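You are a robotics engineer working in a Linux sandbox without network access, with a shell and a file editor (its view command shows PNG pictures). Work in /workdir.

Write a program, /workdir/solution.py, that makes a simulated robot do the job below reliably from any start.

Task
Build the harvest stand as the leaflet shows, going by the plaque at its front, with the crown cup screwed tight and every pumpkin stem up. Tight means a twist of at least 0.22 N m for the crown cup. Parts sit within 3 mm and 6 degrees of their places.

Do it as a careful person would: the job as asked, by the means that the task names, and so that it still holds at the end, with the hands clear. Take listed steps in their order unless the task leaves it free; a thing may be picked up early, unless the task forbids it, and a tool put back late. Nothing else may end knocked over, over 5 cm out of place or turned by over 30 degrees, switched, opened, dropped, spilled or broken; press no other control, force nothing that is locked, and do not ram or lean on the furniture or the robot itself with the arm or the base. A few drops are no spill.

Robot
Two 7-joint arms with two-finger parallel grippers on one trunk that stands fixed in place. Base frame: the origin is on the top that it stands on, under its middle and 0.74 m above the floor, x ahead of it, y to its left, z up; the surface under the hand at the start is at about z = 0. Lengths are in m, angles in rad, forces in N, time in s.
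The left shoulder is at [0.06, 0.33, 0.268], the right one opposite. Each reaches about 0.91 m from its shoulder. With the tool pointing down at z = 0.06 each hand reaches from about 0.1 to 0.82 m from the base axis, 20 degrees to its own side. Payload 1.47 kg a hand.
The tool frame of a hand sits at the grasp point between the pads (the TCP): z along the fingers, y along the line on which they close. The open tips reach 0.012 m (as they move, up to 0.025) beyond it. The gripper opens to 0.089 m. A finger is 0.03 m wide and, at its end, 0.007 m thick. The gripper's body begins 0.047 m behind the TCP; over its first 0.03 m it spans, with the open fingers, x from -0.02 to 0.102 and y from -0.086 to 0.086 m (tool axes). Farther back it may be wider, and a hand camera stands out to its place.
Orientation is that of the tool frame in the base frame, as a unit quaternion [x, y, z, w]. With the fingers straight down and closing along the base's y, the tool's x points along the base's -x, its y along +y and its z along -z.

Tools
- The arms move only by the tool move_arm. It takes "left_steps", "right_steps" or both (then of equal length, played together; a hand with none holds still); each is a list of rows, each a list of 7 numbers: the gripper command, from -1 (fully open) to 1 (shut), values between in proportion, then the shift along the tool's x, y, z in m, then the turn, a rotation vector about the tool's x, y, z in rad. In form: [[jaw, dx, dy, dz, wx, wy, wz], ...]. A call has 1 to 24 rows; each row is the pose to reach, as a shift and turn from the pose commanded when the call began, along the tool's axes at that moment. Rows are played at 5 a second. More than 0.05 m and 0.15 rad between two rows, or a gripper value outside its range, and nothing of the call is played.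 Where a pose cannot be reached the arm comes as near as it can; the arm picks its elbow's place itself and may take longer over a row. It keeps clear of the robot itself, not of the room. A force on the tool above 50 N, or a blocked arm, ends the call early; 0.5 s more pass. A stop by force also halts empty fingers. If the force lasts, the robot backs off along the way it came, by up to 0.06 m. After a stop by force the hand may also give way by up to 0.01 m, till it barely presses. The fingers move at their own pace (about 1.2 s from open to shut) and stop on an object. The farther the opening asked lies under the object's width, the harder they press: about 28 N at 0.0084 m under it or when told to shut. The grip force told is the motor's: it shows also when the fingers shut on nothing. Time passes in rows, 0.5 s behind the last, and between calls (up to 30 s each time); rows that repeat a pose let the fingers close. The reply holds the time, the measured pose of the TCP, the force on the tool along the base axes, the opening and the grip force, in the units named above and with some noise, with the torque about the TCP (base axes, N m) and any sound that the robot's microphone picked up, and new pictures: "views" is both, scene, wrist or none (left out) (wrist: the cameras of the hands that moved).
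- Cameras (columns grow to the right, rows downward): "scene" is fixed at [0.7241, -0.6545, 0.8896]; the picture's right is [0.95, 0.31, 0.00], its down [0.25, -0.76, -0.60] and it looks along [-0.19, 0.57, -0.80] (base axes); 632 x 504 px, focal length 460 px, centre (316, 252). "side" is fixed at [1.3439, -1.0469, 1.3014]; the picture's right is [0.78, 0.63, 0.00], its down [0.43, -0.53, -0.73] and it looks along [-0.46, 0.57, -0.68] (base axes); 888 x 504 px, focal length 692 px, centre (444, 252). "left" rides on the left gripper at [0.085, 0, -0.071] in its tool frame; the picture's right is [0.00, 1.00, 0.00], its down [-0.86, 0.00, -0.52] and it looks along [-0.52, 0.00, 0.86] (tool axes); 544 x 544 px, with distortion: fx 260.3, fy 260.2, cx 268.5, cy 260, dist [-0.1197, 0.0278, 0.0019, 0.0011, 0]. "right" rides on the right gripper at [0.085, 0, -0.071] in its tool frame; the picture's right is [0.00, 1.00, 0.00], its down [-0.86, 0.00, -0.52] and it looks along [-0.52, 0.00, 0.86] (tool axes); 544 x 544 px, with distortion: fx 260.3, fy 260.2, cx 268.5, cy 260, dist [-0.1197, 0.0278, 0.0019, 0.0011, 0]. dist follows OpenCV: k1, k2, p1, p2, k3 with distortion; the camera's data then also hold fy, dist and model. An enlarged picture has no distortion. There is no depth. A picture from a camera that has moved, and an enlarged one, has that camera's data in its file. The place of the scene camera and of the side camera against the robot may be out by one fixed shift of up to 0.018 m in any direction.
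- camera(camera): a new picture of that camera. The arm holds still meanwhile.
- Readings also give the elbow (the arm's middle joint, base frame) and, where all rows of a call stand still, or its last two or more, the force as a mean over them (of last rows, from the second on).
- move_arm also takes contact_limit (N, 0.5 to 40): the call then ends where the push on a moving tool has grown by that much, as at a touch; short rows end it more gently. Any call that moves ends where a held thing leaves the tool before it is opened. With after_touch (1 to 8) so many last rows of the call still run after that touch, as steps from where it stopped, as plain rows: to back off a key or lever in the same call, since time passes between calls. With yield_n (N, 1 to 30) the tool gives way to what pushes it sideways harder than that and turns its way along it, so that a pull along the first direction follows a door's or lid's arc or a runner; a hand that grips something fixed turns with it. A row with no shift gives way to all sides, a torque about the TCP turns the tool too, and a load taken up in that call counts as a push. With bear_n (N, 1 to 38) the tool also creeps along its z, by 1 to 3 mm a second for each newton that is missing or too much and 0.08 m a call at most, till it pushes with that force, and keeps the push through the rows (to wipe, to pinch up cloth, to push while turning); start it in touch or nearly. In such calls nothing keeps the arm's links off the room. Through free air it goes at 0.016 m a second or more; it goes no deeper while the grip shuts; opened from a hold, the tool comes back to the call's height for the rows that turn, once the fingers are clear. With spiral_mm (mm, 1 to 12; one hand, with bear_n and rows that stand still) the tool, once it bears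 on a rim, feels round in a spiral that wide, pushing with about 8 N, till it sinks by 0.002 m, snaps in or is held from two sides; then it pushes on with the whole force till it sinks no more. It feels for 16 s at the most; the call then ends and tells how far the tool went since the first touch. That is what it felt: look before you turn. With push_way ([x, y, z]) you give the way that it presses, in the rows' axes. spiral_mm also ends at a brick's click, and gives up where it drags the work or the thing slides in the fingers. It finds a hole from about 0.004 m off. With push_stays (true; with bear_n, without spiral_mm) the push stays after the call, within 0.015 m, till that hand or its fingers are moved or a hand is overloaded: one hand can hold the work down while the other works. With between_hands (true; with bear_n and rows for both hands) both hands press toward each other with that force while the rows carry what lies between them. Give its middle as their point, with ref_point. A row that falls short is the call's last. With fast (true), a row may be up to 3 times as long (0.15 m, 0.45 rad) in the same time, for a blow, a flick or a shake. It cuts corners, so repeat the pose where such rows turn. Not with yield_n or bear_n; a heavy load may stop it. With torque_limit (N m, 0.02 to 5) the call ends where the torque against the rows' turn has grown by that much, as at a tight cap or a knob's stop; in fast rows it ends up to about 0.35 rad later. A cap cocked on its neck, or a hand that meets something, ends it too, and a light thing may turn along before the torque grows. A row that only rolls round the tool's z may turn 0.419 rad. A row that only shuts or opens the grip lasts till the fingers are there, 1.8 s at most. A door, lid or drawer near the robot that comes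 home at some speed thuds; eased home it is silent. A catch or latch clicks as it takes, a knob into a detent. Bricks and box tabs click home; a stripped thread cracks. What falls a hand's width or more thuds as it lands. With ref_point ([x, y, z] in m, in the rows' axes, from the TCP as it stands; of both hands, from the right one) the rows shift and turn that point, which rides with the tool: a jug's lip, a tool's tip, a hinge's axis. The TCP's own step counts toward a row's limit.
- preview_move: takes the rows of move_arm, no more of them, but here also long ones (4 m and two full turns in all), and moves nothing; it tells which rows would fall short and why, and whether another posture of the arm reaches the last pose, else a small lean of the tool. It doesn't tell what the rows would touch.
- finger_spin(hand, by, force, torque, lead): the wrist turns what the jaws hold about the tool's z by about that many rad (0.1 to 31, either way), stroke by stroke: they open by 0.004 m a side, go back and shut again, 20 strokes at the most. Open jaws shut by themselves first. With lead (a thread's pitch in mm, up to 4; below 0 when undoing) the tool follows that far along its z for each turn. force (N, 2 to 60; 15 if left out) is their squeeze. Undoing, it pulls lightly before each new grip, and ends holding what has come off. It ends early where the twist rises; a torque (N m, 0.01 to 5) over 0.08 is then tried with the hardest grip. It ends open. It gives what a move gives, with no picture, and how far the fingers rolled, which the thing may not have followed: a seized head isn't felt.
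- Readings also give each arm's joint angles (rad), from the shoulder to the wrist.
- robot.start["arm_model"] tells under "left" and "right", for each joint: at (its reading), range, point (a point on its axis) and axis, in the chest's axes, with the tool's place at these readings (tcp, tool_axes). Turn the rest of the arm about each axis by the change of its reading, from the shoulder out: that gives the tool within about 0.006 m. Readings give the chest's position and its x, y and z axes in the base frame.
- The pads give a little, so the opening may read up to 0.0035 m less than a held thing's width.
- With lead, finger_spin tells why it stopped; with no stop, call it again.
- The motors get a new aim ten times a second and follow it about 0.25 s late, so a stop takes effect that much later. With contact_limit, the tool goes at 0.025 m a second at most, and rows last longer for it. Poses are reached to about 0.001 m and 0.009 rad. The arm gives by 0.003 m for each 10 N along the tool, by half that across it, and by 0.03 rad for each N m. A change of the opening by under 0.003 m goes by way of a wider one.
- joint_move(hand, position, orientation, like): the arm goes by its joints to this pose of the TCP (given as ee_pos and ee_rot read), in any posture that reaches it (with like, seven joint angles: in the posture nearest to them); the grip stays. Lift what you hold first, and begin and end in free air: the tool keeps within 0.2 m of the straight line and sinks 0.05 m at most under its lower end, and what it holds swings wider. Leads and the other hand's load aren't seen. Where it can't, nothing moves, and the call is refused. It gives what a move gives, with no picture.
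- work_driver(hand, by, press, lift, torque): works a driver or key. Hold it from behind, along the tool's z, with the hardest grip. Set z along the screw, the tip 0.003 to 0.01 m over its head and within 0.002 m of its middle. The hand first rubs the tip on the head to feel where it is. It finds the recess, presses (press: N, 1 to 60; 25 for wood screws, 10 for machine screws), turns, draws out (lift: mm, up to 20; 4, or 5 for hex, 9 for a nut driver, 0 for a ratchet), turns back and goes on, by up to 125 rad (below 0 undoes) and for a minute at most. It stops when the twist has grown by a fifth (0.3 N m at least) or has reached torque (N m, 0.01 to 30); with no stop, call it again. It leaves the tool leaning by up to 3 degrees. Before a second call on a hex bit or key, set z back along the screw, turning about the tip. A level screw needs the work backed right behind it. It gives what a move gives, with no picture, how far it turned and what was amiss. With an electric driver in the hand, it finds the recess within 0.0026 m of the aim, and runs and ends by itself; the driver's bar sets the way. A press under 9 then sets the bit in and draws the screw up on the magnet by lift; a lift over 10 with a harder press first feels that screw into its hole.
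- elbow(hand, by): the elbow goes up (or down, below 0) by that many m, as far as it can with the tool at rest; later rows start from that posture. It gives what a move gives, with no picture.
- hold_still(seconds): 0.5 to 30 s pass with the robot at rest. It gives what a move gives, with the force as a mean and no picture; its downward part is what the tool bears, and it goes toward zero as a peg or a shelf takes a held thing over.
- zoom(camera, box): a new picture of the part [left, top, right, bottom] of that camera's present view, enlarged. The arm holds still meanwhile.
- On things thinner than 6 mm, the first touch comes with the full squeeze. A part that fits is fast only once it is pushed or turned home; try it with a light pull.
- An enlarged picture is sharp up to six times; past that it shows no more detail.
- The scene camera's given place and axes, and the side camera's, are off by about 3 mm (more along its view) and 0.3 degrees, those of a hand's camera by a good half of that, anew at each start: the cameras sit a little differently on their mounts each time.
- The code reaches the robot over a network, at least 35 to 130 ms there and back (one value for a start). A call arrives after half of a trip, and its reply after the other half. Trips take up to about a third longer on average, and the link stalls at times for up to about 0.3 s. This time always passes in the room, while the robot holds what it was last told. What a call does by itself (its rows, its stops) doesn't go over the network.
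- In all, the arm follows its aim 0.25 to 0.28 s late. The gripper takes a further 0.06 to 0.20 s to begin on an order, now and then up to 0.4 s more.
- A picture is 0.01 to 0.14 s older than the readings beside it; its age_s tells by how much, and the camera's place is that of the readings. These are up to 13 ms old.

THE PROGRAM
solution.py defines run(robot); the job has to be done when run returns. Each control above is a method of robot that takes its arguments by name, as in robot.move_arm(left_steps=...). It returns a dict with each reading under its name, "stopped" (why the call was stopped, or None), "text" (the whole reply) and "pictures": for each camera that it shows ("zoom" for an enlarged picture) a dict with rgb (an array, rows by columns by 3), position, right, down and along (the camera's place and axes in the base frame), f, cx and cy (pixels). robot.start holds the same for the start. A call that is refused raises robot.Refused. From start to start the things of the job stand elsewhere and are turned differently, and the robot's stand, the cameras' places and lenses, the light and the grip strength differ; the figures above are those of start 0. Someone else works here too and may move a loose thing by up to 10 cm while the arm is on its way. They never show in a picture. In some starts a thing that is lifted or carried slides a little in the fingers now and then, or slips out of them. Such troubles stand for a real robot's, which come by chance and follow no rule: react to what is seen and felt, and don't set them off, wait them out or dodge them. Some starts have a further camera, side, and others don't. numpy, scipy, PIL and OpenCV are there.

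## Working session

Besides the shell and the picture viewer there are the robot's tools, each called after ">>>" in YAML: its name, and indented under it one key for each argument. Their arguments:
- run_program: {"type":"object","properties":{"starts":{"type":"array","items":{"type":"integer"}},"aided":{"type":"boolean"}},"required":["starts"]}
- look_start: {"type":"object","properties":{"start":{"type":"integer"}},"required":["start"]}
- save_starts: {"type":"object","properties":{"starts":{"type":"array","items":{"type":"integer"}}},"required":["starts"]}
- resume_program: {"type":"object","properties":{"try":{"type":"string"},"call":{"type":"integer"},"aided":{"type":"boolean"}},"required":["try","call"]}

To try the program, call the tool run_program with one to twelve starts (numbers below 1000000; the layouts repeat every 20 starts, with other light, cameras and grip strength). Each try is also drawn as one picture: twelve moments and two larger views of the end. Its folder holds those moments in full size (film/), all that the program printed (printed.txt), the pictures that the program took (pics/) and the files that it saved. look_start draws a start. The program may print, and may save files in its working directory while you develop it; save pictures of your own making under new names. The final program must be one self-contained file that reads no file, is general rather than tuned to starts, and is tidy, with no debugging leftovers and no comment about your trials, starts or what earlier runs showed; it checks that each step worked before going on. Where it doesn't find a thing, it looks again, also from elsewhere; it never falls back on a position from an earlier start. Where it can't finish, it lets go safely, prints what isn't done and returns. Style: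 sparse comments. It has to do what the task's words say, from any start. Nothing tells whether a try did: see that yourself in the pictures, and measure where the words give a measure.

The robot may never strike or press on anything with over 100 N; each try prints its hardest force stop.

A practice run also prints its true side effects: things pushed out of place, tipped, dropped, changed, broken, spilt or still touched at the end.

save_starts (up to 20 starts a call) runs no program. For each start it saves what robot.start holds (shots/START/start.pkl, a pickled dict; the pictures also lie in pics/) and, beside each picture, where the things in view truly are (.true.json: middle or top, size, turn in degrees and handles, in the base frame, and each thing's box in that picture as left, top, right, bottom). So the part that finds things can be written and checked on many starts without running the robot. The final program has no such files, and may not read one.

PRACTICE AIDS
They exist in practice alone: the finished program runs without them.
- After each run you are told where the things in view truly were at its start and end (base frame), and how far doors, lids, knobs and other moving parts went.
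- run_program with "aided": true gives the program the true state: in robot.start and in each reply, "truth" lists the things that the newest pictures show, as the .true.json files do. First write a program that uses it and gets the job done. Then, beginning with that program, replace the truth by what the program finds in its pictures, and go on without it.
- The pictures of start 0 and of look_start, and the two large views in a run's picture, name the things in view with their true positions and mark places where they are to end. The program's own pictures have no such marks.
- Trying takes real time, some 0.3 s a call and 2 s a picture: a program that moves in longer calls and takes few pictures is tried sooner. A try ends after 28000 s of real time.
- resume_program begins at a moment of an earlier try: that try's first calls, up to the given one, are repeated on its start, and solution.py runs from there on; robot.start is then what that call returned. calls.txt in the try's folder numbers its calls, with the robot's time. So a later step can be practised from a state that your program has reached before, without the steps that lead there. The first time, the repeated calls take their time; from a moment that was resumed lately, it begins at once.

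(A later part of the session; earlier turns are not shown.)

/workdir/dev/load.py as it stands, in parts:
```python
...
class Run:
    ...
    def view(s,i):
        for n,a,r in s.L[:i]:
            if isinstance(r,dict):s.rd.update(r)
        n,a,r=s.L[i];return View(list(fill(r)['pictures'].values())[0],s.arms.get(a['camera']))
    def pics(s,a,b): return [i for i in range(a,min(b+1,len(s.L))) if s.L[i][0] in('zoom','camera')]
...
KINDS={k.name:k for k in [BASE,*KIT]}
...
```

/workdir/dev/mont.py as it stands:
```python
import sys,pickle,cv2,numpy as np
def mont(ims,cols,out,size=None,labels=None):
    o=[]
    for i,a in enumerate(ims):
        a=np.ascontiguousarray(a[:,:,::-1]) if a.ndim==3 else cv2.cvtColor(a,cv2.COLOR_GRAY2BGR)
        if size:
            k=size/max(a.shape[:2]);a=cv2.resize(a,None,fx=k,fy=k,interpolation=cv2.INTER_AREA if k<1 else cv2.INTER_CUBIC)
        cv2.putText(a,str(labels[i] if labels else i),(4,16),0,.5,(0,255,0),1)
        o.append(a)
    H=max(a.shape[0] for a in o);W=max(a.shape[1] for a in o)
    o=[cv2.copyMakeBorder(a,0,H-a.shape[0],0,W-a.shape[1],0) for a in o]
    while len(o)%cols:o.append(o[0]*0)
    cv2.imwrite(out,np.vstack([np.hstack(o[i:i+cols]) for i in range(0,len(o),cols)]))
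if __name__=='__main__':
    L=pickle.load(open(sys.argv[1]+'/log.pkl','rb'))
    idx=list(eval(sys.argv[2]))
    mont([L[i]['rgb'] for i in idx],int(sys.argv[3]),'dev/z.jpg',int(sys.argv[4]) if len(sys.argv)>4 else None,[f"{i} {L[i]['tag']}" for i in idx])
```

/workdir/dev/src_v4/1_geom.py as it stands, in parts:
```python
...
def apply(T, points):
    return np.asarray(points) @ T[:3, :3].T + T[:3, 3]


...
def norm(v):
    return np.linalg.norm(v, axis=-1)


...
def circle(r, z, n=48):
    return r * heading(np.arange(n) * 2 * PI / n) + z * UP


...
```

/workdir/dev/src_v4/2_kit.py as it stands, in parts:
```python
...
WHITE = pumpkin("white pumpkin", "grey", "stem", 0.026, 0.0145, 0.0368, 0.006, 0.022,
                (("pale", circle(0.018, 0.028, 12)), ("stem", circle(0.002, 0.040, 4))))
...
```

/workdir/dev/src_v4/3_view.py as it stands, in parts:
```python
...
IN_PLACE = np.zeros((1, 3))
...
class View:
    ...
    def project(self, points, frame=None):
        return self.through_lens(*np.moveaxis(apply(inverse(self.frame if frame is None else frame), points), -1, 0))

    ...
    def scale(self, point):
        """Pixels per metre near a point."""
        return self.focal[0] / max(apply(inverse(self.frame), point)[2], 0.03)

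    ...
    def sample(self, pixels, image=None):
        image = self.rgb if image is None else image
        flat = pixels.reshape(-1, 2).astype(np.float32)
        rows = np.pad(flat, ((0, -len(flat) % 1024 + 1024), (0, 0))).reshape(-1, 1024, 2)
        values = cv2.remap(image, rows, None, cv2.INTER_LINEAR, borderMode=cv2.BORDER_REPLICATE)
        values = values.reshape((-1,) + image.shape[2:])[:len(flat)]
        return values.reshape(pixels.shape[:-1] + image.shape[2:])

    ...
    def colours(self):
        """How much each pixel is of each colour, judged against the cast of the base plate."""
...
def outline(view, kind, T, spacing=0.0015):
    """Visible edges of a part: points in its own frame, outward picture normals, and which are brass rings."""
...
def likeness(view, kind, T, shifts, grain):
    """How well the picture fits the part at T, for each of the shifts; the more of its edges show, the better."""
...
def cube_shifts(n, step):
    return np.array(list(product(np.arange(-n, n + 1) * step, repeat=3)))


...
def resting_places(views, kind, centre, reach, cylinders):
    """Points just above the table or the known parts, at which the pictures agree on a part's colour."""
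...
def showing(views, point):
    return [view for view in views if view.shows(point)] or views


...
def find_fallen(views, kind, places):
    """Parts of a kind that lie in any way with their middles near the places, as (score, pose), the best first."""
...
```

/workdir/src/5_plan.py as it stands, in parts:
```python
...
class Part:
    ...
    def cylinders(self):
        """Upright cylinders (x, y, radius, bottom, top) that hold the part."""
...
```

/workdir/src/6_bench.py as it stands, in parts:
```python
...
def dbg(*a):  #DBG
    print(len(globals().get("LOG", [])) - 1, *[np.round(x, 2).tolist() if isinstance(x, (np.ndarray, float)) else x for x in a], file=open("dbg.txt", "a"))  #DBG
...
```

>>> run_program:
  starts: [61,63,57,2,4,6,12,14,16,18]
  aided: true

```text
start 61: the program ran to its end; ended at 1186 s after 564 calls; force stops 0; side effects: none; picture: runs/033_start61/film.png
truly, at the start (base frame, m): stand base middle [0.458, -0.035, 0.103], turned 136.0 degrees; thumb pot middle [0.827, -0.27, 0.031], turned 134.0 degrees; thyme plug middle [0.763, -0.332, 0.049], turned 134.0 degrees; baby pumpkin middle [0.691, -0.402, 0.029], turned 134.0 degrees; thumb pot middle [0.761, -0.202, 0.031], turned 134.0 degrees; thyme plug middle [0.697, -0.264, 0.049], turned 134.0 degrees; baby pumpkin middle [0.625, -0.333, 0.029], turned 174.0 degrees; thumb pot middle [0.696, -0.133, 0.031], turned 134.0 degrees; thyme plug middle [0.631, -0.195, 0.049], turned 134.0 degrees; baby pumpkin middle [0.559, -0.265, 0.029], turned -146.0 degrees; long spacer middle [0.06, 0.152, 0.056], turned 135.0 degrees; short spacer middle [0.11, 0.202, 0.033], turned 135.0 degrees; round deck middle [0.199, 0.093, 0.02], turned 135.0 degrees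; candle cup middle [0.343, 0.117, 0.019], turned 135.0 degrees; beeswax candle middle [0.238, 0.221, 0.031], turned 135.0 degrees; candle cup middle [0.29, 0.17, 0.019], turned 135.0 degrees
truly, at the end (base frame, m): stand base middle [0.458, -0.035, 0.103], turned 136.0 degrees; thumb pot middle [0.541, -0.055, 0.047], turned -169.0 degrees; thyme plug middle [0.54, -0.054, 0.07], turned -128.0 degrees; baby pumpkin middle [0.481, -0.117, 0.045], turned -170.0 degrees; thumb pot middle [0.399, -0.096, 0.047], turned -9.0 degrees; thyme plug middle [0.398, -0.097, 0.07], turned -150.0 degrees; baby pumpkin middle [0.381, -0.196, 0.021], turned -141.0 degrees; thumb pot middle [0.435, 0.046, 0.047], turned 110.0 degrees; thyme plug middle [0.435, 0.048, 0.07], turned -133.0 degrees; baby pumpkin middle [0.518, 0.026, 0.045], turned 180.0 degrees; long spacer middle [0.458, -0.036, 0.072], turned -44.0 degrees; short spacer middle [0.11, 0.202, 0.033], turned 135.0 degrees; round deck middle [0.199, 0.093, 0.02], turned 135.0 degrees; candle cup middle [0.343, 0.117, 0.019], turned 135.0 degrees; beeswax candle middle [0.238, 0.221, 0.031], turned 135.0 degrees; candle cup middle [0.29, 0.17, 0.019], turned 135.0 degrees
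Stopping, as a white pumpkin is nowhere to be seen. Not in place: white pumpkin, round deck, candle cup, candle cup, candle, candle, orange pumpkin, orange pumpkin, short spacer, crown cup, orange pumpkin.
real 2023 cpu 493

start 63: the program ran to its end; ended at 1649 s after 971 calls; force stops 0; side effects: none; picture: runs/033_start63/film.png
truly, at the start (base frame, m): stand base middle [0.507, -0.046, 0.103], turned 89.0 degrees; thumb pot middle [0.604, -0.439, 0.031], turned 93.0 degrees; thyme plug middle [0.515, -0.444, 0.049], turned 93.0 degrees; baby pumpkin middle [0.414, -0.45, 0.029], turned 93.0 degrees; thumb pot middle [0.599, -0.345, 0.031], turned 93.0 degrees; thyme plug middle [0.509, -0.349, 0.049], turned 93.0 degrees; baby pumpkin middle [0.409, -0.355, 0.029], turned 133.0 degrees; thumb pot middle [0.593, -0.25, 0.031], turned 93.0 degrees; thyme plug middle [0.504, -0.254, 0.049], turned 93.0 degrees; baby pumpkin middle [0.404, -0.26, 0.029], turned 173.0 degrees; long spacer middle [0.354, 0.368, 0.056], turned 90.0 degrees; short spacer middle [0.424, 0.367, 0.033], turned 90.0 degrees; round deck middle [0.411, 0.227, 0.02], turned 90.0 degrees; candle cup middle [0.528, 0.142, 0.019], turned 90.0 degrees; beeswax candle middle [0.529, 0.29, 0.031], turned 90.0 degrees; candle cup middle [0.529, 0.217, 0.019], turned 90.0 degrees
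truly, at the end (base frame, m): stand base middle [0.507, -0.046, 0.103], turned 89.0 degrees; thumb pot middle [0.547, -0.12, 0.047], turned 83.0 degrees; thyme plug middle [0.549, -0.119, 0.07], turned 84.0 degrees; baby pumpkin middle [0.462, -0.119, 0.045], turned -8.0 degrees; thumb pot middle [0.422, -0.045, 0.047], turned 129.0 degrees; thyme plug middle [0.424, -0.044, 0.07], turned 63.0 degrees; baby pumpkin middle [0.464, 0.028, 0.045], turned 113.0 degrees; thumb pot middle [0.55, 0.027, 0.047], turned 82.0 degrees; thyme plug middle [0.551, 0.026, 0.07], turned 29.0 degrees; baby pumpkin middle [0.59, -0.048, 0.045], turned 153.0 degrees; long spacer middle [0.506, -0.046, 0.071], turned 179.0 degrees; short spacer middle [0.507, -0.046, 0.168], turned 89.0 degrees; round deck middle [0.506, -0.046, 0.131], turned 89.0 degrees; candle cup middle [0.507, 0.009, 0.138], turned 66.0 degrees; beeswax candle middle [0.506, 0.01, 0.154], turned 67.0 degrees; candle cup middle [0.505, -0.101, 0.138], turned 158.0 degrees
The stand is built: the crown cup bore 0.53 N m, and the loose parts sit within 1.9 mm of their places.
real 2576 cpu 276

start 57: the program ran to its end; ended at 1418 s after 632 calls; force stops 0; side effects: none; picture: runs/033_start57/film.png
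truly, at the start (base frame, m): stand base middle [0.437, -0.045, 0.103], turned 136.0 degrees; thumb pot middle [0.796, -0.233, 0.031], turned 139.0 degrees; thyme plug middle [0.737, -0.3, 0.049], turned 139.0 degrees; baby pumpkin middle [0.672, -0.376, 0.029], turned 139.0 degrees; thumb pot middle [0.724, -0.171, 0.031], turned 139.0 degrees; thyme plug middle [0.665, -0.238, 0.049], turned 139.0 degrees; baby pumpkin middle [0.6, -0.314, 0.029], turned 179.0 degrees; thumb pot middle [0.652, -0.108, 0.031], turned 139.0 degrees; thyme plug middle [0.593, -0.176, 0.049], turned 139.0 degrees; baby pumpkin middle [0.528, -0.252, 0.029], turned -141.0 degrees; long spacer middle [0.06, 0.152, 0.056], turned 135.0 degrees; short spacer middle [0.11, 0.202, 0.033], turned 135.0 degrees; round deck middle [0.199, 0.093, 0.02], turned 135.0 degrees; candle cup middle [0.343, 0.117, 0.019], turned 135.0 degrees; beeswax candle middle [0.238, 0.221, 0.031], turned 135.0 degrees; candle cup middle [0.29, 0.17, 0.019], turned 135.0 degrees
truly, at the end (base frame, m): stand base middle [0.437, -0.045, 0.103], turned 136.0 degrees; thumb pot middle [0.52, -0.064, 0.047], turned -174.0 degrees; thyme plug middle [0.519, -0.063, 0.07], turned -115.0 degrees; baby pumpkin middle [0.672, -0.376, 0.029], turned 139.0 degrees; thumb pot middle [0.379, -0.106, 0.047], turned 135.0 degrees; thyme plug middle [0.38, -0.105, 0.07], turned 131.0 degrees; baby pumpkin middle [0.6, -0.314, 0.029], turned 179.0 degrees; thumb pot middle [0.414, 0.037, 0.047], turned -175.0 degrees; thyme plug middle [0.414, 0.038, 0.07], turned -163.0 degrees; baby pumpkin middle [0.522, -0.24, 0.027], turned 136.0 degrees; long spacer middle [0.06, 0.152, 0.056], turned 135.0 degrees; short spacer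 middle [0.11, 0.202, 0.033], turned 135.0 degrees; round deck middle [0.199, 0.093, 0.02], turned 135.0 degrees; candle cup middle [0.343, 0.117, 0.019], turned 135.0 degrees; beeswax candle middle [0.238, 0.221, 0.031], turned 135.0 degrees; candle cup middle [0.29, 0.17, 0.019], turned 135.0 degrees
Stopping, as a white pumpkin is nowhere to be seen. Not in place: white pumpkin, white pumpkin, white pumpkin, long spacer, round deck, candle cup, candle cup, candle, candle, orange pumpkin, orange pumpkin, short spacer, crown cup, orange pumpkin.
real 2383 cpu 663

start 2: the program ran to its end; ended at 959 s after 478 calls; force stops 0; side effects: none; picture: runs/033_start2/film.png
truly, at the start (base frame, m): stand base middle [0.487, -0.04, 0.103], turned 90.0 degrees; thumb pot middle [0.594, -0.448, 0.031], turned 95.0 degrees; thyme plug middle [0.505, -0.456, 0.049], turned 95.0 degrees; baby pumpkin middle [0.405, -0.465, 0.029], turned 95.0 degrees; thumb pot middle [0.585, -0.354, 0.031], turned 95.0 degrees; thyme plug middle [0.496, -0.361, 0.049], turned 95.0 degrees; baby pumpkin middle [0.396, -0.371, 0.029], turned 135.0 degrees; thumb pot middle [0.577, -0.259, 0.031], turned 95.0 degrees; thyme plug middle [0.488, -0.267, 0.049], turned 95.0 degrees; baby pumpkin middle [0.388, -0.276, 0.029], turned 175.0 degrees; long spacer middle [0.346, 0.364, 0.056], turned 90.0 degrees; short spacer middle [0.416, 0.364, 0.033], turned 90.0 degrees; round deck middle [0.403, 0.224, 0.02], turned 90.0 degrees; candle cup middle [0.521, 0.139, 0.019], turned 90.0 degrees; beeswax candle middle [0.521, 0.287, 0.031], turned 90.0 degrees; candle cup middle [0.521, 0.214, 0.019], turned 90.0 degrees
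truly, at the end (base frame, m): stand base middle [0.487, -0.04, 0.103], turned 90.0 degrees; thumb pot middle [0.53, -0.114, 0.047], turned 86.0 degrees; thyme plug middle [0.403, -0.041, 0.07], turned 84.0 degrees; baby pumpkin middle [0.445, -0.114, 0.045], turned 65.0 degrees; thumb pot middle [0.402, -0.041, 0.047], turned 154.0 degrees; thyme plug middle [0.53, -0.112, 0.07], turned 177.0 degrees; baby pumpkin middle [0.445, 0.033, 0.045], turned -145.0 degrees; thumb pot middle [0.529, 0.033, 0.047], turned 85.0 degrees; thyme plug middle [0.53, 0.034, 0.07], turned 74.0 degrees; baby pumpkin middle [0.414, -0.165, 0.019], turned 170.0 degrees; long spacer middle [0.487, -0.04, 0.072], turned 179.0 degrees; short spacer middle [0.416, 0.364, 0.033], turned 90.0 degrees; round deck middle [0.403, 0.224, 0.02], turned 90.0 degrees; candle cup middle [0.521, 0.139, 0.019], turned 90.0 degrees; beeswax candle middle [0.521, 0.287, 0.031], turned 90.0 degrees; candle cup middle [0.521, 0.214, 0.019], turned 90.0 degrees
Stopping, as a white pumpkin is nowhere to be seen. Not in place: white pumpkin, round deck, candle cup, candle cup, candle, candle, orange pumpkin, orange pumpkin, short spacer, crown cup, orange pumpkin.
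real 1568 cpu 373

start 4: the program ran to its end; ended at 1242 s after 749 calls; force stops 0; side effects: none; picture: runs/033_start4/film.png
truly, at the start (base frame, m): stand base middle [0.482, -0.047, 0.103], turned 91.0 degrees; thumb pot middle [0.582, -0.43, 0.031], turned 92.0 degrees; thyme plug middle [0.493, -0.433, 0.049], turned 92.0 degrees; baby pumpkin middle [0.393, -0.437, 0.029], turned 92.0 degrees; thumb pot middle [0.579, -0.335, 0.031], turned 92.0 degrees; thyme plug middle [0.49, -0.338, 0.049], turned 92.0 degrees; baby pumpkin middle [0.389, -0.342, 0.029], turned 132.0 degrees; thumb pot middle [0.575, -0.24, 0.031], turned 92.0 degrees; thyme plug middle [0.486, -0.243, 0.049], turned 92.0 degrees; baby pumpkin middle [0.386, -0.247, 0.029], turned 172.0 degrees; long spacer middle [0.368, 0.377, 0.056], turned 86.0 degrees; short spacer middle [0.438, 0.372, 0.033], turned 86.0 degrees; round deck middle [0.414, 0.233, 0.02], turned 86.0 degrees; candle cup middle [0.526, 0.14, 0.019], turned 86.0 degrees; beeswax candle middle [0.537, 0.287, 0.031], turned 86.0 degrees; candle cup middle [0.531, 0.215, 0.019], turned 86.0 degrees
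truly, at the end (base frame, m): stand base middle [0.482, -0.047, 0.103], turned 91.0 degrees; thumb pot middle [0.526, -0.12, 0.047], turned 84.0 degrees; thyme plug middle [0.399, -0.046, 0.07], turned 76.0 degrees; baby pumpkin middle [0.442, -0.12, 0.045], turned -7.0 degrees; thumb pot middle [0.397, -0.047, 0.047], turned 133.0 degrees; thyme plug middle [0.528, -0.119, 0.07], turned 106.0 degrees; baby pumpkin middle [0.568, -0.046, 0.045], turned 146.0 degrees; thumb pot middle [0.524, 0.028, 0.047], turned 83.0 degrees; thyme plug middle [0.523, 0.03, 0.07], turned 150.0 degrees; baby pumpkin middle [0.439, 0.024, 0.045], turned 137.0 degrees; long spacer middle [0.482, -0.047, 0.071], turned -179.0 degrees; short spacer middle [0.482, -0.047, 0.168], turned 91.0 degrees; round deck middle [0.483, -0.047, 0.131], turned -179.0 degrees; candle cup middle [0.482, 0.009, 0.138], turned 67.0 degrees; beeswax candle middle [0.482, 0.009, 0.154], turned 66.0 degrees; candle cup middle [0.485, -0.101, 0.138], turned 66.0 degrees
The stand is built: the crown cup bore 0.30 N m, and the loose parts sit within 2.0 mm of their places.
real 1927 cpu 161

start 6: the program ran to its end; ended at 1343 s after 899 calls; force stops 0; side effects: harvest orange0 on the floor; picture: runs/033_start6/film.png
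truly, at the start (base frame, m): stand base middle [0.503, -0.048, 0.103], turned 88.0 degrees; thumb pot middle [0.588, -0.482, 0.031], turned 87.0 degrees; thyme plug middle [0.499, -0.476, 0.049], turned 87.0 degrees; baby pumpkin middle [0.398, -0.471, 0.029], turned 87.0 degrees; thumb pot middle [0.593, -0.387, 0.031], turned 87.0 degrees; thyme plug middle [0.504, -0.381, 0.049], turned 87.0 degrees; baby pumpkin middle [0.404, -0.376, 0.029], turned 127.0 degrees; thumb pot middle [0.599, -0.292, 0.031], turned 87.0 degrees; thyme plug middle [0.51, -0.286, 0.049], turned 87.0 degrees; baby pumpkin middle [0.41, -0.28, 0.029], turned 167.0 degrees; long spacer middle [0.346, 0.379, 0.056], turned 91.0 degrees; short spacer middle [0.416, 0.381, 0.033], turned 91.0 degrees; round deck middle [0.406, 0.24, 0.02], turned 91.0 degrees; candle cup middle [0.526, 0.158, 0.019], turned 91.0 degrees; beeswax candle middle [0.522, 0.306, 0.031], turned 91.0 degrees; candle cup middle [0.524, 0.233, 0.019], turned 91.0 degrees
truly, at the end (base frame, m): stand base middle [0.503, -0.048, 0.103], turned 88.0 degrees; thumb pot middle [0.542, -0.124, 0.047], turned 93.0 degrees; thyme plug middle [0.543, -0.124, 0.07], turned 83.0 degrees; baby pumpkin middle [0.458, -0.118, 0.045], turned -17.0 degrees; thumb pot middle [0.418, -0.045, 0.047], turned 154.0 degrees; thyme plug middle [0.418, -0.045, 0.07], turned 165.0 degrees; baby pumpkin middle [0.465, 0.026, 0.045], turned -146.0 degrees; thumb pot middle [0.55, 0.025, 0.047], turned 85.0 degrees; thyme plug middle [0.551, 0.023, 0.07], turned -34.0 degrees; baby pumpkin middle [0.588, -0.052, 0.045], turned -14.0 degrees; long spacer middle [0.503, -0.048, 0.072], turned 178.0 degrees; short spacer middle [0.416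, 0.381, 0.033], turned 91.0 degrees; round deck middle [0.503, -0.048, 0.131], turned 177.0 degrees; candle cup middle [0.506, 0.006, 0.138], turned 60.0 degrees; beeswax candle middle [0.506, 0.005, 0.154], turned 178.0 degrees; candle cup middle [0.501, -0.103, 0.138], turned 52.0 degrees
Stopping, as a orange pumpkin is nowhere to be seen. Not in place: orange pumpkin, orange pumpkin, short spacer, crown cup, orange pumpkin.
real 1843 cpu 156

start 12: the program ran to its end; ended at 1742 s after 980 calls; force stops 0; side effects: none; picture: runs/033_start12/film.png
truly, at the start (base frame, m): stand base middle [0.492, -0.045, 0.103], turned 91.0 degrees; thumb pot middle [0.603, -0.428, 0.031], turned 93.0 degrees; thyme plug middle [0.514, -0.432, 0.049], turned 93.0 degrees; baby pumpkin middle [0.413, -0.438, 0.029], turned 93.0 degrees; thumb pot middle [0.598, -0.334, 0.031], turned 93.0 degrees; thyme plug middle [0.509, -0.337, 0.049], turned 93.0 degrees; baby pumpkin middle [0.409, -0.342, 0.029], turned 133.0 degrees; thumb pot middle [0.594, -0.239, 0.031], turned 93.0 degrees; thyme plug middle [0.505, -0.242, 0.049], turned 93.0 degrees; baby pumpkin middle [0.405, -0.247, 0.029], turned 173.0 degrees; long spacer middle [0.347, 0.364, 0.056], turned 93.0 degrees; short spacer middle [0.417, 0.368, 0.033], turned 93.0 degrees; round deck middle [0.412, 0.228, 0.02], turned 93.0 degrees; candle cup middle [0.534, 0.149, 0.019], turned 93.0 degrees; beeswax candle middle [0.526, 0.297, 0.031], turned 93.0 degrees; candle cup middle [0.53, 0.224, 0.019], turned 93.0 degrees
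truly, at the end (base frame, m): stand base middle [0.492, -0.045, 0.103], turned 91.0 degrees; thumb pot middle [0.536, -0.119, 0.047], turned 85.0 degrees; thyme plug middle [0.537, -0.119, 0.07], turned 86.0 degrees; baby pumpkin middle [0.45, 0.027, 0.045], turned -127.0 degrees; thumb pot middle [0.407, -0.046, 0.047], turned 149.0 degrees; thyme plug middle [0.406, -0.047, 0.07], turned -75.0 degrees; baby pumpkin middle [0.578, -0.043, 0.045], turned 164.0 degrees; thumb pot middle [0.533, 0.029, 0.047], turned 83.0 degrees; thyme plug middle [0.535, 0.029, 0.07], turned 70.0 degrees; baby pumpkin middle [0.452, -0.119, 0.045], turned 99.0 degrees; long spacer middle [0.492, -0.045, 0.071], turned -179.0 degrees; short spacer middle [0.493, -0.045, 0.168], turned 90.0 degrees; round deck middle [0.493, -0.045, 0.131], turned 91.0 degrees; candle cup middle [0.492, 0.009, 0.138], turned 65.0 degrees; beeswax candle middle [0.491, 0.009, 0.154], turned 64.0 degrees; candle cup middle [0.492, -0.099, 0.138], turned 53.0 degrees
The stand is built: the crown cup bore 0.34 N m, and the loose parts sit within 2.2 mm of their places.
real 2724 cpu 309

start 14: the program ran to its end; ended at 1690 s after 992 calls; force stops 0; side effects: none; picture: runs/033_start14/film.png
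truly, at the start (base frame, m): stand base middle [0.514, -0.054, 0.103], turned 91.0 degrees; thumb pot middle [0.582, -0.456, 0.031], turned 90.0 degrees; thyme plug middle [0.492, -0.456, 0.049], turned 90.0 degrees; baby pumpkin middle [0.392, -0.457, 0.029], turned 90.0 degrees; thumb pot middle [0.581, -0.361, 0.031], turned 90.0 degrees; thyme plug middle [0.492, -0.361, 0.049], turned 90.0 degrees; baby pumpkin middle [0.392, -0.361, 0.029], turned 130.0 degrees; thumb pot middle [0.581, -0.266, 0.031], turned 90.0 degrees; thyme plug middle [0.492, -0.266, 0.049], turned 90.0 degrees; baby pumpkin middle [0.391, -0.266, 0.029], turned 170.0 degrees; long spacer middle [0.347, 0.362, 0.056], turned 92.0 degrees; short spacer middle [0.417, 0.365, 0.033], turned 92.0 degrees; round deck middle [0.409, 0.225, 0.02], turned 92.0 degrees; candle cup middle [0.53, 0.144, 0.019], turned 92.0 degrees; beeswax candle middle [0.525, 0.292, 0.031], turned 92.0 degrees; candle cup middle [0.528, 0.219, 0.019], turned 92.0 degrees
truly, at the end (base frame, m): stand base middle [0.514, -0.054, 0.103], turned 91.0 degrees; thumb pot middle [0.558, -0.127, 0.047], turned 85.0 degrees; thyme plug middle [0.43, -0.055, 0.07], turned 149.0 degrees; baby pumpkin middle [0.473, -0.128, 0.045], turned -7.0 degrees; thumb pot middle [0.43, -0.055, 0.047], turned 130.0 degrees; thyme plug middle [0.555, 0.022, 0.07], turned -169.0 degrees; baby pumpkin middle [0.471, 0.019, 0.045], turned 99.0 degrees; thumb pot middle [0.555, 0.021, 0.047], turned 111.0 degrees; thyme plug middle [0.559, -0.127, 0.07], turned 92.0 degrees; baby pumpkin middle [0.599, -0.053, 0.045], turned -161.0 degrees; long spacer middle [0.514, -0.054, 0.071], turned 180.0 degrees; short spacer middle [0.514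, -0.054, 0.168], turned 91.0 degrees; round deck middle [0.514, -0.054, 0.131], turned 90.0 degrees; candle cup middle [0.514, 0.0, 0.138], turned 66.0 degrees; beeswax candle middle [0.513, 0.0, 0.154], turned 14.0 degrees; candle cup middle [0.515, -0.108, 0.138], turned 115.0 degrees
The stand is built: the crown cup bore 0.36 N m, and the loose parts sit within 2.3 mm of their places.
real 2674 cpu 252

start 16: the program ran to its end; ended at 1213 s after 783 calls; force stops 0; side effects: harvest orange0 on the floor; picture: runs/033_start16/film.png
truly, at the start (base frame, m): stand base middle [0.482, -0.039, 0.103], turned 92.0 degrees; thumb pot middle [0.586, -0.449, 0.031], turned 92.0 degrees; thyme plug middle [0.497, -0.452, 0.049], turned 92.0 degrees; baby pumpkin middle [0.397, -0.456, 0.029], turned 92.0 degrees; thumb pot middle [0.583, -0.354, 0.031], turned 92.0 degrees; thyme plug middle [0.494, -0.357, 0.049], turned 92.0 degrees; baby pumpkin middle [0.393, -0.361, 0.029], turned 132.0 degrees; thumb pot middle [0.579, -0.259, 0.031], turned 92.0 degrees; thyme plug middle [0.49, -0.262, 0.049], turned 92.0 degrees; baby pumpkin middle [0.39, -0.266, 0.029], turned 172.0 degrees; long spacer middle [0.354, 0.375, 0.056], turned 88.0 degrees; short spacer middle [0.424, 0.372, 0.033], turned 88.0 degrees; round deck middle [0.407, 0.233, 0.02], turned 88.0 degrees; candle cup middle [0.522, 0.145, 0.019], turned 88.0 degrees; beeswax candle middle [0.527, 0.293, 0.031], turned 88.0 degrees; candle cup middle [0.525, 0.22, 0.019], turned 88.0 degrees
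truly, at the end (base frame, m): stand base middle [0.482, -0.039, 0.103], turned 92.0 degrees; thumb pot middle [0.528, -0.111, 0.047], turned 86.0 degrees; thyme plug middle [0.397, -0.04, 0.07], turned 153.0 degrees; baby pumpkin middle [0.443, -0.115, 0.045], turned -6.0 degrees; thumb pot middle [0.397, -0.042, 0.047], turned 164.0 degrees; thyme plug middle [0.52, 0.038, 0.07], turned -175.0 degrees; baby pumpkin middle [0.438, 0.033, 0.045], turned -137.0 degrees; thumb pot middle [0.522, 0.036, 0.047], turned 84.0 degrees; thyme plug middle [0.527, -0.109, 0.07], turned -145.0 degrees; baby pumpkin middle [0.567, -0.036, 0.045], turned 84.0 degrees; long spacer middle [0.482, -0.039, 0.072], turned -179.0 degrees; short spacer middle [0.424, 0.372, 0.033], turned 88.0 degrees; round deck middle [0.482, -0.039, 0.131], turned 92.0 degrees; candle cup middle [0.48, 0.016, 0.138], turned 69.0 degrees; beeswax candle middle [0.481, 0.017, 0.154], turned 68.0 degrees; candle cup middle [0.483, -0.094, 0.138], turned 61.0 degrees
Stopping, as a orange pumpkin is nowhere to be seen. Not in place: orange pumpkin, orange pumpkin, short spacer, crown cup, orange pumpkin.
real 1799 cpu 211

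start 18: the program ran to its end; ended at 1591 s after 989 calls; force stops 0; side effects: none; picture: runs/033_start18/film.png
truly, at the start (base frame, m): stand base middle [0.486, -0.042, 0.103], turned 91.0 degrees; thumb pot middle [0.591, -0.461, 0.031], turned 90.0 degrees; thyme plug middle [0.502, -0.461, 0.049], turned 90.0 degrees; baby pumpkin middle [0.402, -0.462, 0.029], turned 90.0 degrees; thumb pot middle [0.591, -0.366, 0.031], turned 90.0 degrees; thyme plug middle [0.502, -0.366, 0.049], turned 90.0 degrees; baby pumpkin middle [0.402, -0.366, 0.029], turned 130.0 degrees; thumb pot middle [0.591, -0.271, 0.031], turned 90.0 degrees; thyme plug middle [0.502, -0.271, 0.049], turned 90.0 degrees; baby pumpkin middle [0.402, -0.271, 0.029], turned 170.0 degrees; long spacer middle [0.35, 0.365, 0.056], turned 90.0 degrees; short spacer middle [0.42, 0.365, 0.033], turned 90.0 degrees; round deck middle [0.407, 0.225, 0.02], turned 90.0 degrees; candle cup middle [0.525, 0.14, 0.019], turned 90.0 degrees; beeswax candle middle [0.525, 0.288, 0.031], turned 90.0 degrees; candle cup middle [0.525, 0.215, 0.019], turned 90.0 degrees
truly, at the end (base frame, m): stand base middle [0.537, -0.085, 0.103], turned 93.0 degrees; thumb pot middle [0.582, -0.157, 0.047], turned 74.0 degrees; thyme plug middle [0.582, -0.157, 0.07], turned 90.0 degrees; baby pumpkin middle [0.499, -0.16, 0.045], turned -8.0 degrees; thumb pot middle [0.451, -0.088, 0.047], turned 123.0 degrees; thyme plug middle [0.45, -0.088, 0.07], turned -142.0 degrees; baby pumpkin middle [0.492, -0.014, 0.045], turned -118.0 degrees; thumb pot middle [0.575, -0.011, 0.047], turned 113.0 degrees; thyme plug middle [0.576, -0.011, 0.07], turned 71.0 degrees; baby pumpkin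 middle [0.621, -0.082, 0.045], turned -79.0 degrees; long spacer middle [0.537, -0.085, 0.071], turned -179.0 degrees; short spacer middle [0.537, -0.085, 0.168], turned 2.0 degrees; round deck middle [0.537, -0.085, 0.131], turned -179.0 degrees; candle cup middle [0.538, -0.139, 0.138], turned 131.0 degrees; beeswax candle middle [0.536, -0.031, 0.154], turned 22.0 degrees; candle cup middle [0.536, -0.031, 0.138], turned 23.0 degrees
The stand is built: the crown cup bore 0.35 N m, and the loose parts sit within 2.6 mm of their places.
real 2316 cpu 135
```

```bash
cd /workdir && for s in 61 57 2; do echo == $s; sed -n '/DROP white/,$p' runs/033_start$s/dbg.txt | grep -E 'DROP|white' | grep -v -E 'check|tilt' | awk '!/glimpse/ || $NF>0.2' | cut -c1-90 | sed 's/white pumpkin//; s/  */ /g' | head -22 | tr '\n' ';'; echo; done; grep -c DROP runs/033*/dbg.txt | tr '\n' ' '; grep -h 'DROP' runs/033*/dbg.txt | awk '{print $3}' | sort | uniq -c | tr '\n' ' '; grep 'DROP orange' runs/033*/dbg.txt
```

```text
== 61
293 DROP 0;307 stock [517.17, 26.24, 24.0] [0.28, 0.13] 3 0.76;307 stock [382.32, -9.21, 24.0] [6.97, 6.49] 3 0.0;307 stock [489.52, -110.75, 24.0] [7.11, 6.02] 3 0.0;317 examined [380.88, -196.05, 20.4] 6.02 0.35;317 glimpse [380.96, -196.83, 18.5] 0.4;328 examined [380.96, -195.83, 19.5] 0.0 0.32;337 stock [516.85, 25.9, 24.0] [0.08, 0.07] 3 0.73;337 stock [378.31, -18.03, 24.0] [3.36, -1.93] 3 0.0;337 stock [480.39, -118.23, 24.0] [-1.63, -1.07] 3 0.0;337 glimpse [380.74, -196.39, 18.5] 0.35;348 examined [380.74, -196.39, 19.5] 7.79 0.32;357 stock [377.5, -11.56, 24.0] [2.55, 4.54] 3 0.0;357 stock [486.76, -110.98, 24.0] [4.75, 6.18] 3 0.0;357 glimpse [381.15, -195.68, 19.0] 0.39;368 examined [380.65, -196.18, 19.5] 2.86 0.33;379 stock [517.56, 25.99, 24.0] [0.31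, 0.09] 3 0.78;379 stock [379.02, -14.8, 24.0] [3.67, 1.3] 3 0.0;379 stock [481.92, -116.28, 24.0] [-0.49, 0.88] 3 0.0;389 stock [483.41, -117.47, 24.0] [1.0, -0.31] 3 0.0;400 stock [483.52, -117.43, 24.0] [1.11, -0.26] 2 0.0;409 stock [375.08, -10.79, 24.0] [-0.27, 5.31] 3 0.0;
== 57
349 DROP 0;364 stock [495.44, 19.99, 24.0] [-0.97, 3.09] 3 0.0;364 stock [348.59, -20.33, 24.0] [-6.13, 2.75] 3 0.0;364 stock [462.17, -127.26, 24.0] [1.99, -1.47] 3 0.0;375 stock [503.78, 23.26, 24.0] [7.67, 6.46] 3 0.0;375 stock [357.04, -21.83, 24.0] [2.43, 2.06] 3 0.0;375 stock [463.36, -121.92, 24.0] [2.76, 4.16] 3 0.0;382 stock [497.87, 23.93, 24.0] [2.07, 6.84] 3 0.0;382 stock [357.35, -21.83, 24.0] [2.84, 2.48] 3 0.0;382 stock [463.17, -122.08, 24.0] [2.17, 3.88] 3 0.0;394 stock [357.29, -21.72, 24.0] [2.78, 2.59] 3 0.0;394 stock [464.88, -119.88, 24.0] [3.88, 6.08] 3 0.0;407 stock [466.37, -126.78, 24.0] [5.37, -0.82] 2 0.0;407 glimpse [551.31, -236.2, 29.5] 0.34;414 examined [551.81, -236.2, 28.5] 30.68 0.41;414 RIGHT right [550.43, -235.8, 43.59] [-16.36, -1.91] -34.38 52.0;437 examined [657.3, -115.96, 28.88] 25.96 0.51;437 RIGHT right [657.64, -117.09, 44.11] [106.85, -1.91] -26.26 51.95;458 examined [520.73, -238.34, 29.17] 148.85 0.37;465 stock [599.05, -314.03, 8.0] [-0.37, -0.06] 3 0.78;465 stock [462.96, -126.71, 24.0] [1.95, -0.75] 3 0.0;465 glimpse [520.86, -238.51, 29.5] 0.4;
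== 2
265 DROP 1;280 stock [578.16, -33.6, 24.0] [6.48, 6.62] 3 0.0;280 stock [445.67, 36.08, 24.0] [1.1, 1.99] 3 0.0;280 stock [444.1, -113.88, 24.0] [0.31, -0.74] 3 0.0;287 stock [578.17, -42.43, 24.0] [6.49, -2.21] 3 0.0;287 stock [444.86, -112.43, 24.0] [1.08, 0.71] 3 0.0;294 stock [446.16, -119.51, 24.0] [2.38, -6.37] 2 0.0;300 stock [395.96, -370.31, 8.0] [-0.28, -0.59] 3 0.75;300 stock [443.03, -116.28, 24.0] [-0.75, -3.14] 2 0.0;309 stock [572.09, -39.28, 24.0] [0.82, 0.96] 3 0.0;309 stock [447.62, 32.37, 24.0] [3.07, -2.32] 2 0.0;309 stock [448.74, -110.21, 24.0] [5.73, 2.31] 3 0.0;317 stock [571.12, -40.77, 24.0] [-0.16, -0.53] 2 0.75;410 stock [445.53, 32.97, 24.0] [0.4, -0.89] 3 0.81;410 stock [444.71, -113.49, 24.0] [1.24, -0.57] 3 0.82;410 stock [579.17, -33.57, 24.0] [7.51, 7.5] 3 0.0;410 stock [579.17, -34.01, 24.0] [7.36, 6.53] 3 0.0;474 stock [445.48, 33.05, 24.0] [-0.04, 0.08] 3 0.77;474 stock [444.54, -113.45, 24.0] [-0.18, 0.03] 3 0.79;474 stock [577.15, -33.14, 24.0] [5.34, 7.4] 3 0.0;
runs/033_start12/dbg.txt:4 runs/033_start14/dbg.txt:5 runs/033_start16/dbg.txt:3 runs/033_start18/dbg.txt:4 runs/033_start2/dbg.txt:2 runs/033_start4/dbg.txt:3 runs/033_start57/dbg.txt:2 runs/033_start6/dbg.txt:3 runs/033_start61/dbg.txt:2 runs/033_start63/dbg.txt:5       6 candle       2 crown       2 long       3 orange       2 round       1 short      10 thyme       7 white runs/033_start16/dbg.txt:660 DROP orange pumpkin 3
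runs/033_start18/dbg.txt:669 DROP orange pumpkin 5
runs/033_start6/dbg.txt:766 DROP orange pumpkin 4
```

```bash
cd /workdir/dev && cat > wp.py <<'E'
from load import *
CASES=[('033_start61',(308,317),(.381,-.196,.019)),('033_start57',(450,458),(.522,-.24,.028)),('033_start57',(358,364),(.552,-.236,.028)),('033_start2',(274,280),(.414,-.165,.019)),('033_start2',(311,317),(.572,-.04,.04))]
if __name__=='__main__':
    ims=[];lab=[]
    for d,(a,b),c in CASES:
        R=Run(d);c=np.array(c)
        for i in R.pics(a,b)[-3:]:
            v=R.view(i);u=v.project(c);r=.05*v.scale(c);g=np.stack(np.meshgrid(np.linspace(-r,r,200),np.linspace(-r,r,200)),-1)+u
            ims+=[v.sample(g).astype(np.uint8),(255*v.sample(g,v.colours['grey'])).astype(np.uint8)];lab+=[f'{d[-2:]} {i}','']
    mont(ims,6,'z.jpg',None,lab)
E
python3 wp.py
```

```text
(no output)
```

View /workdir/dev/z.jpg

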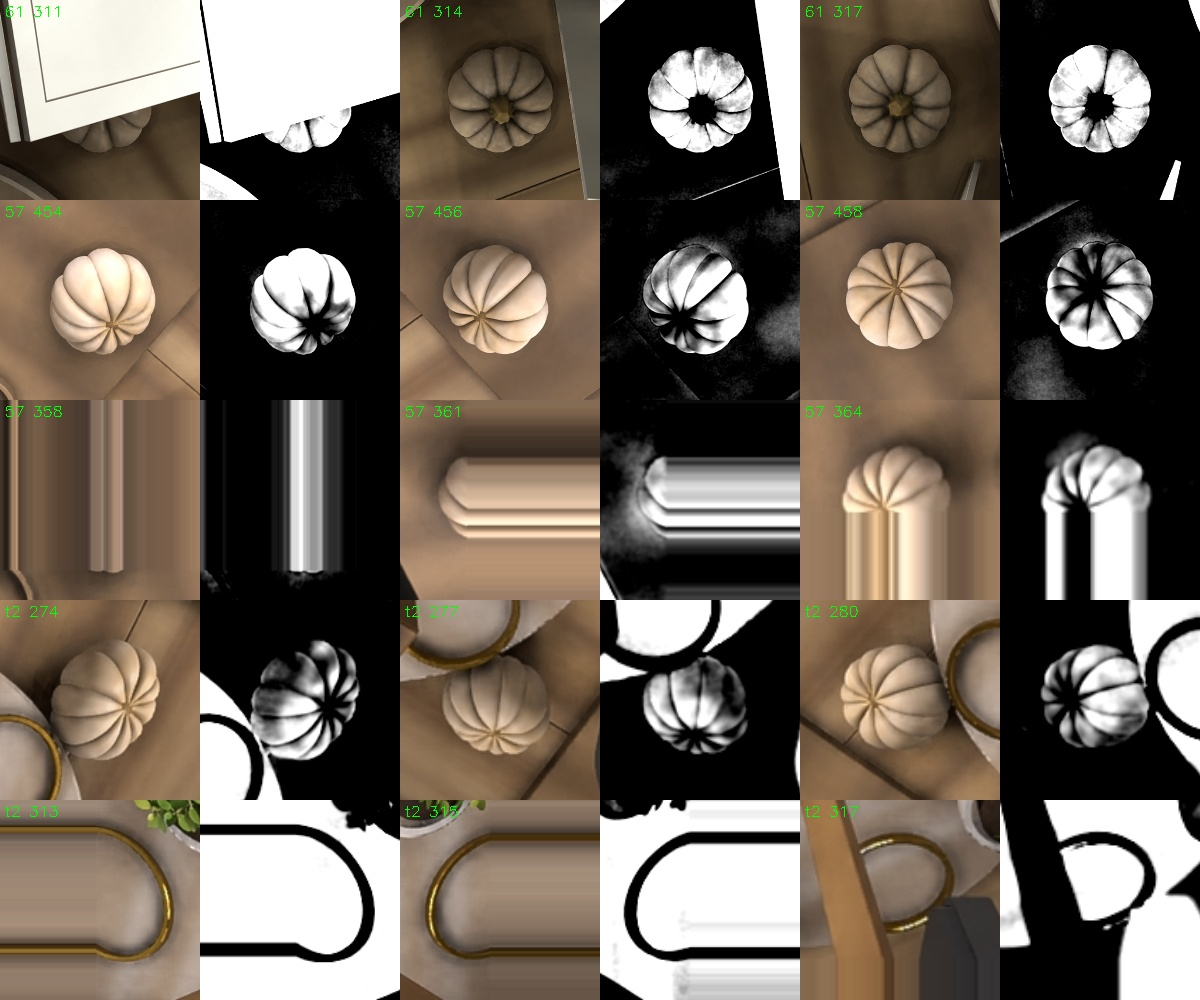

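```bash
cd /workdir/dev && cat > nt.py <<'E'
from load import *
import load
rows=[]
for f in sorted(glob.glob('/workdir/runs/0*/notes.pkl')):
    d=f.split('/')[-2]
    try:R=Run(d)
    except Exception as e: continue
    for i,kn,T,obs,P,score in pickle.load(open(f,'rb')):
        k=KINDS[kn]
        if k.rings:continue
        vs=[R.view(j) for j in R.pics(i-30,i)[-3:]]
        for v in vs:v.hiders=[(x,y,r-.001,l+.002,h-.002) for x,y,r,l,h in obs]
        o=[]
        for v in showing(vs,apply(P,k.middle)):
            pts=np.vstack([outline(v,k,P)[0],k.middle]);ins=apply(P,k.middle+np.multiply.outer((.55,.85),pts-k.middle))
            lg=np.log(v.sample(v.project(ins))+8);s=lg[...,0]-lg[...,2]-sum(v.cast)
            ar=np.log(v.sample(v.project(apply(P,k.middle)+circle(.04,0)))+8);a=ar[...,0]-ar[...,2]-sum(v.cast)
            o.append((likeness(v,k,P,IN_PLACE,.0005)[0],v.sample(v.project(ins),v.colours[k.skin]).mean(),np.median(s),np.median(a)))
        rows.append((d,i,kn,apply(P,k.middle),np.degrees(np.arccos(min(P[2,2],1))),score,np.array(o)))
pickle.dump(rows,open('nt.pkl','wb'))
for d,i,kn,c,t,s,o in rows:
    if kn=='white pumpkin':print(d[:3],d[9:],i,np.round(c*1000).astype(int),round(t),round(s,2),'like',o[:,0],'skin',o[:,1],'sat %.2f around %.2f'%(o[:,2].max(),o[:,3].min()))
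for kn in KINDS:
    r=sorted(x[5] for x in rows if x[2]==kn and x[0][:3]>='027')
    if r:print(kn,KINDS[kn].doubt,np.array(r))
E
python3 nt.py
```

```text
Traceback (most recent call last):
  File "/workdir/dev/nt.py", line 1, in <module>
    from load import *
  File "/workdir/dev/load.py", line 4, in <module>
    for _f in sorted(glob.glob('/workdir/src/[0-9]*.py')): exec(compile(open(_f).read(),_f,'exec'))
                                                           ~~~~^^^^^^^^^^^^^^^^^^^^^^^^^^^^^^^^^^^^
  File "/workdir/src/1_geom.py", line 10, in <module>
    from scipy.ndimage import gaussian_filter1d, grey_dilation, maximum_filter1d
  File "/workdir/dev/nt.py", line 23, in <module>
    for kn in KINDS:
              ^^^^^
NameError: name 'KINDS' is not defined
```

```bash
cd /workdir/dev && cat > wp2.py <<'E'
from load import *
R=Run('033_start2');vs=[R.view(i) for i in R.pics(274,280)[-3:]]
P=[Part(KINDS[n],T) for n,T in R.state['parts'] if n not in('long spacer',) and not(n=='white pumpkin')]
obs=[c for p in P for c in p.cylinders()]
for v in vs:v.hiders=[(x,y,r-.001,l+.002,h-.002) for x,y,r,l,h in obs]
c=np.array([.414,-.165,.02])
print([l for l in open('/workdir/runs/033_start2/dbg.txt') if l.startswith('280 ') and 'glimpse' in l])
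pl=resting_places(vs,WHITE,np.array([.45,-.12,.04]),.18,obs);print(len(pl),norm(pl-c).min())
print([float(v.sample(v.project(c),cv2.GaussianBlur(v.colours['grey'],(0,0),.008*v.scale(c)))) for v in vs])
for s,T in find_fallen(vs,WHITE,c+cube_shifts(4,.003))[:1]:print(s,apply(T,WHITE.middle)*1000,T[2,2],[likeness(v,WHITE,T,IN_PLACE,.0005) for v in vs])
for s,T in find_fallen(vs,WHITE,pl)[:4]:print(s,apply(T,WHITE.middle)*1000,T[2,2])
E
python3 wp2.py
```

```text
Traceback (most recent call last):
  File "/workdir/dev/wp2.py", line 1, in <module>
    from load import *
  File "/workdir/dev/load.py", line 4, in <module>
    for _f in sorted(glob.glob('/workdir/src/[0-9]*.py')): exec(compile(open(_f).read(),_f,'exec'))
                                                           ~~~~^^^^^^^^^^^^^^^^^^^^^^^^^^^^^^^^^^^^
  File "/workdir/src/1_geom.py", line 10, in <module>
    from scipy.ndimage import gaussian_filter1d, grey_dilation, maximum_filter1d
  File "/workdir/dev/nt.py", line 23, in <module>
    for kn in KINDS:
              ^^^^^
NameError: name 'KINDS' is not defined
```

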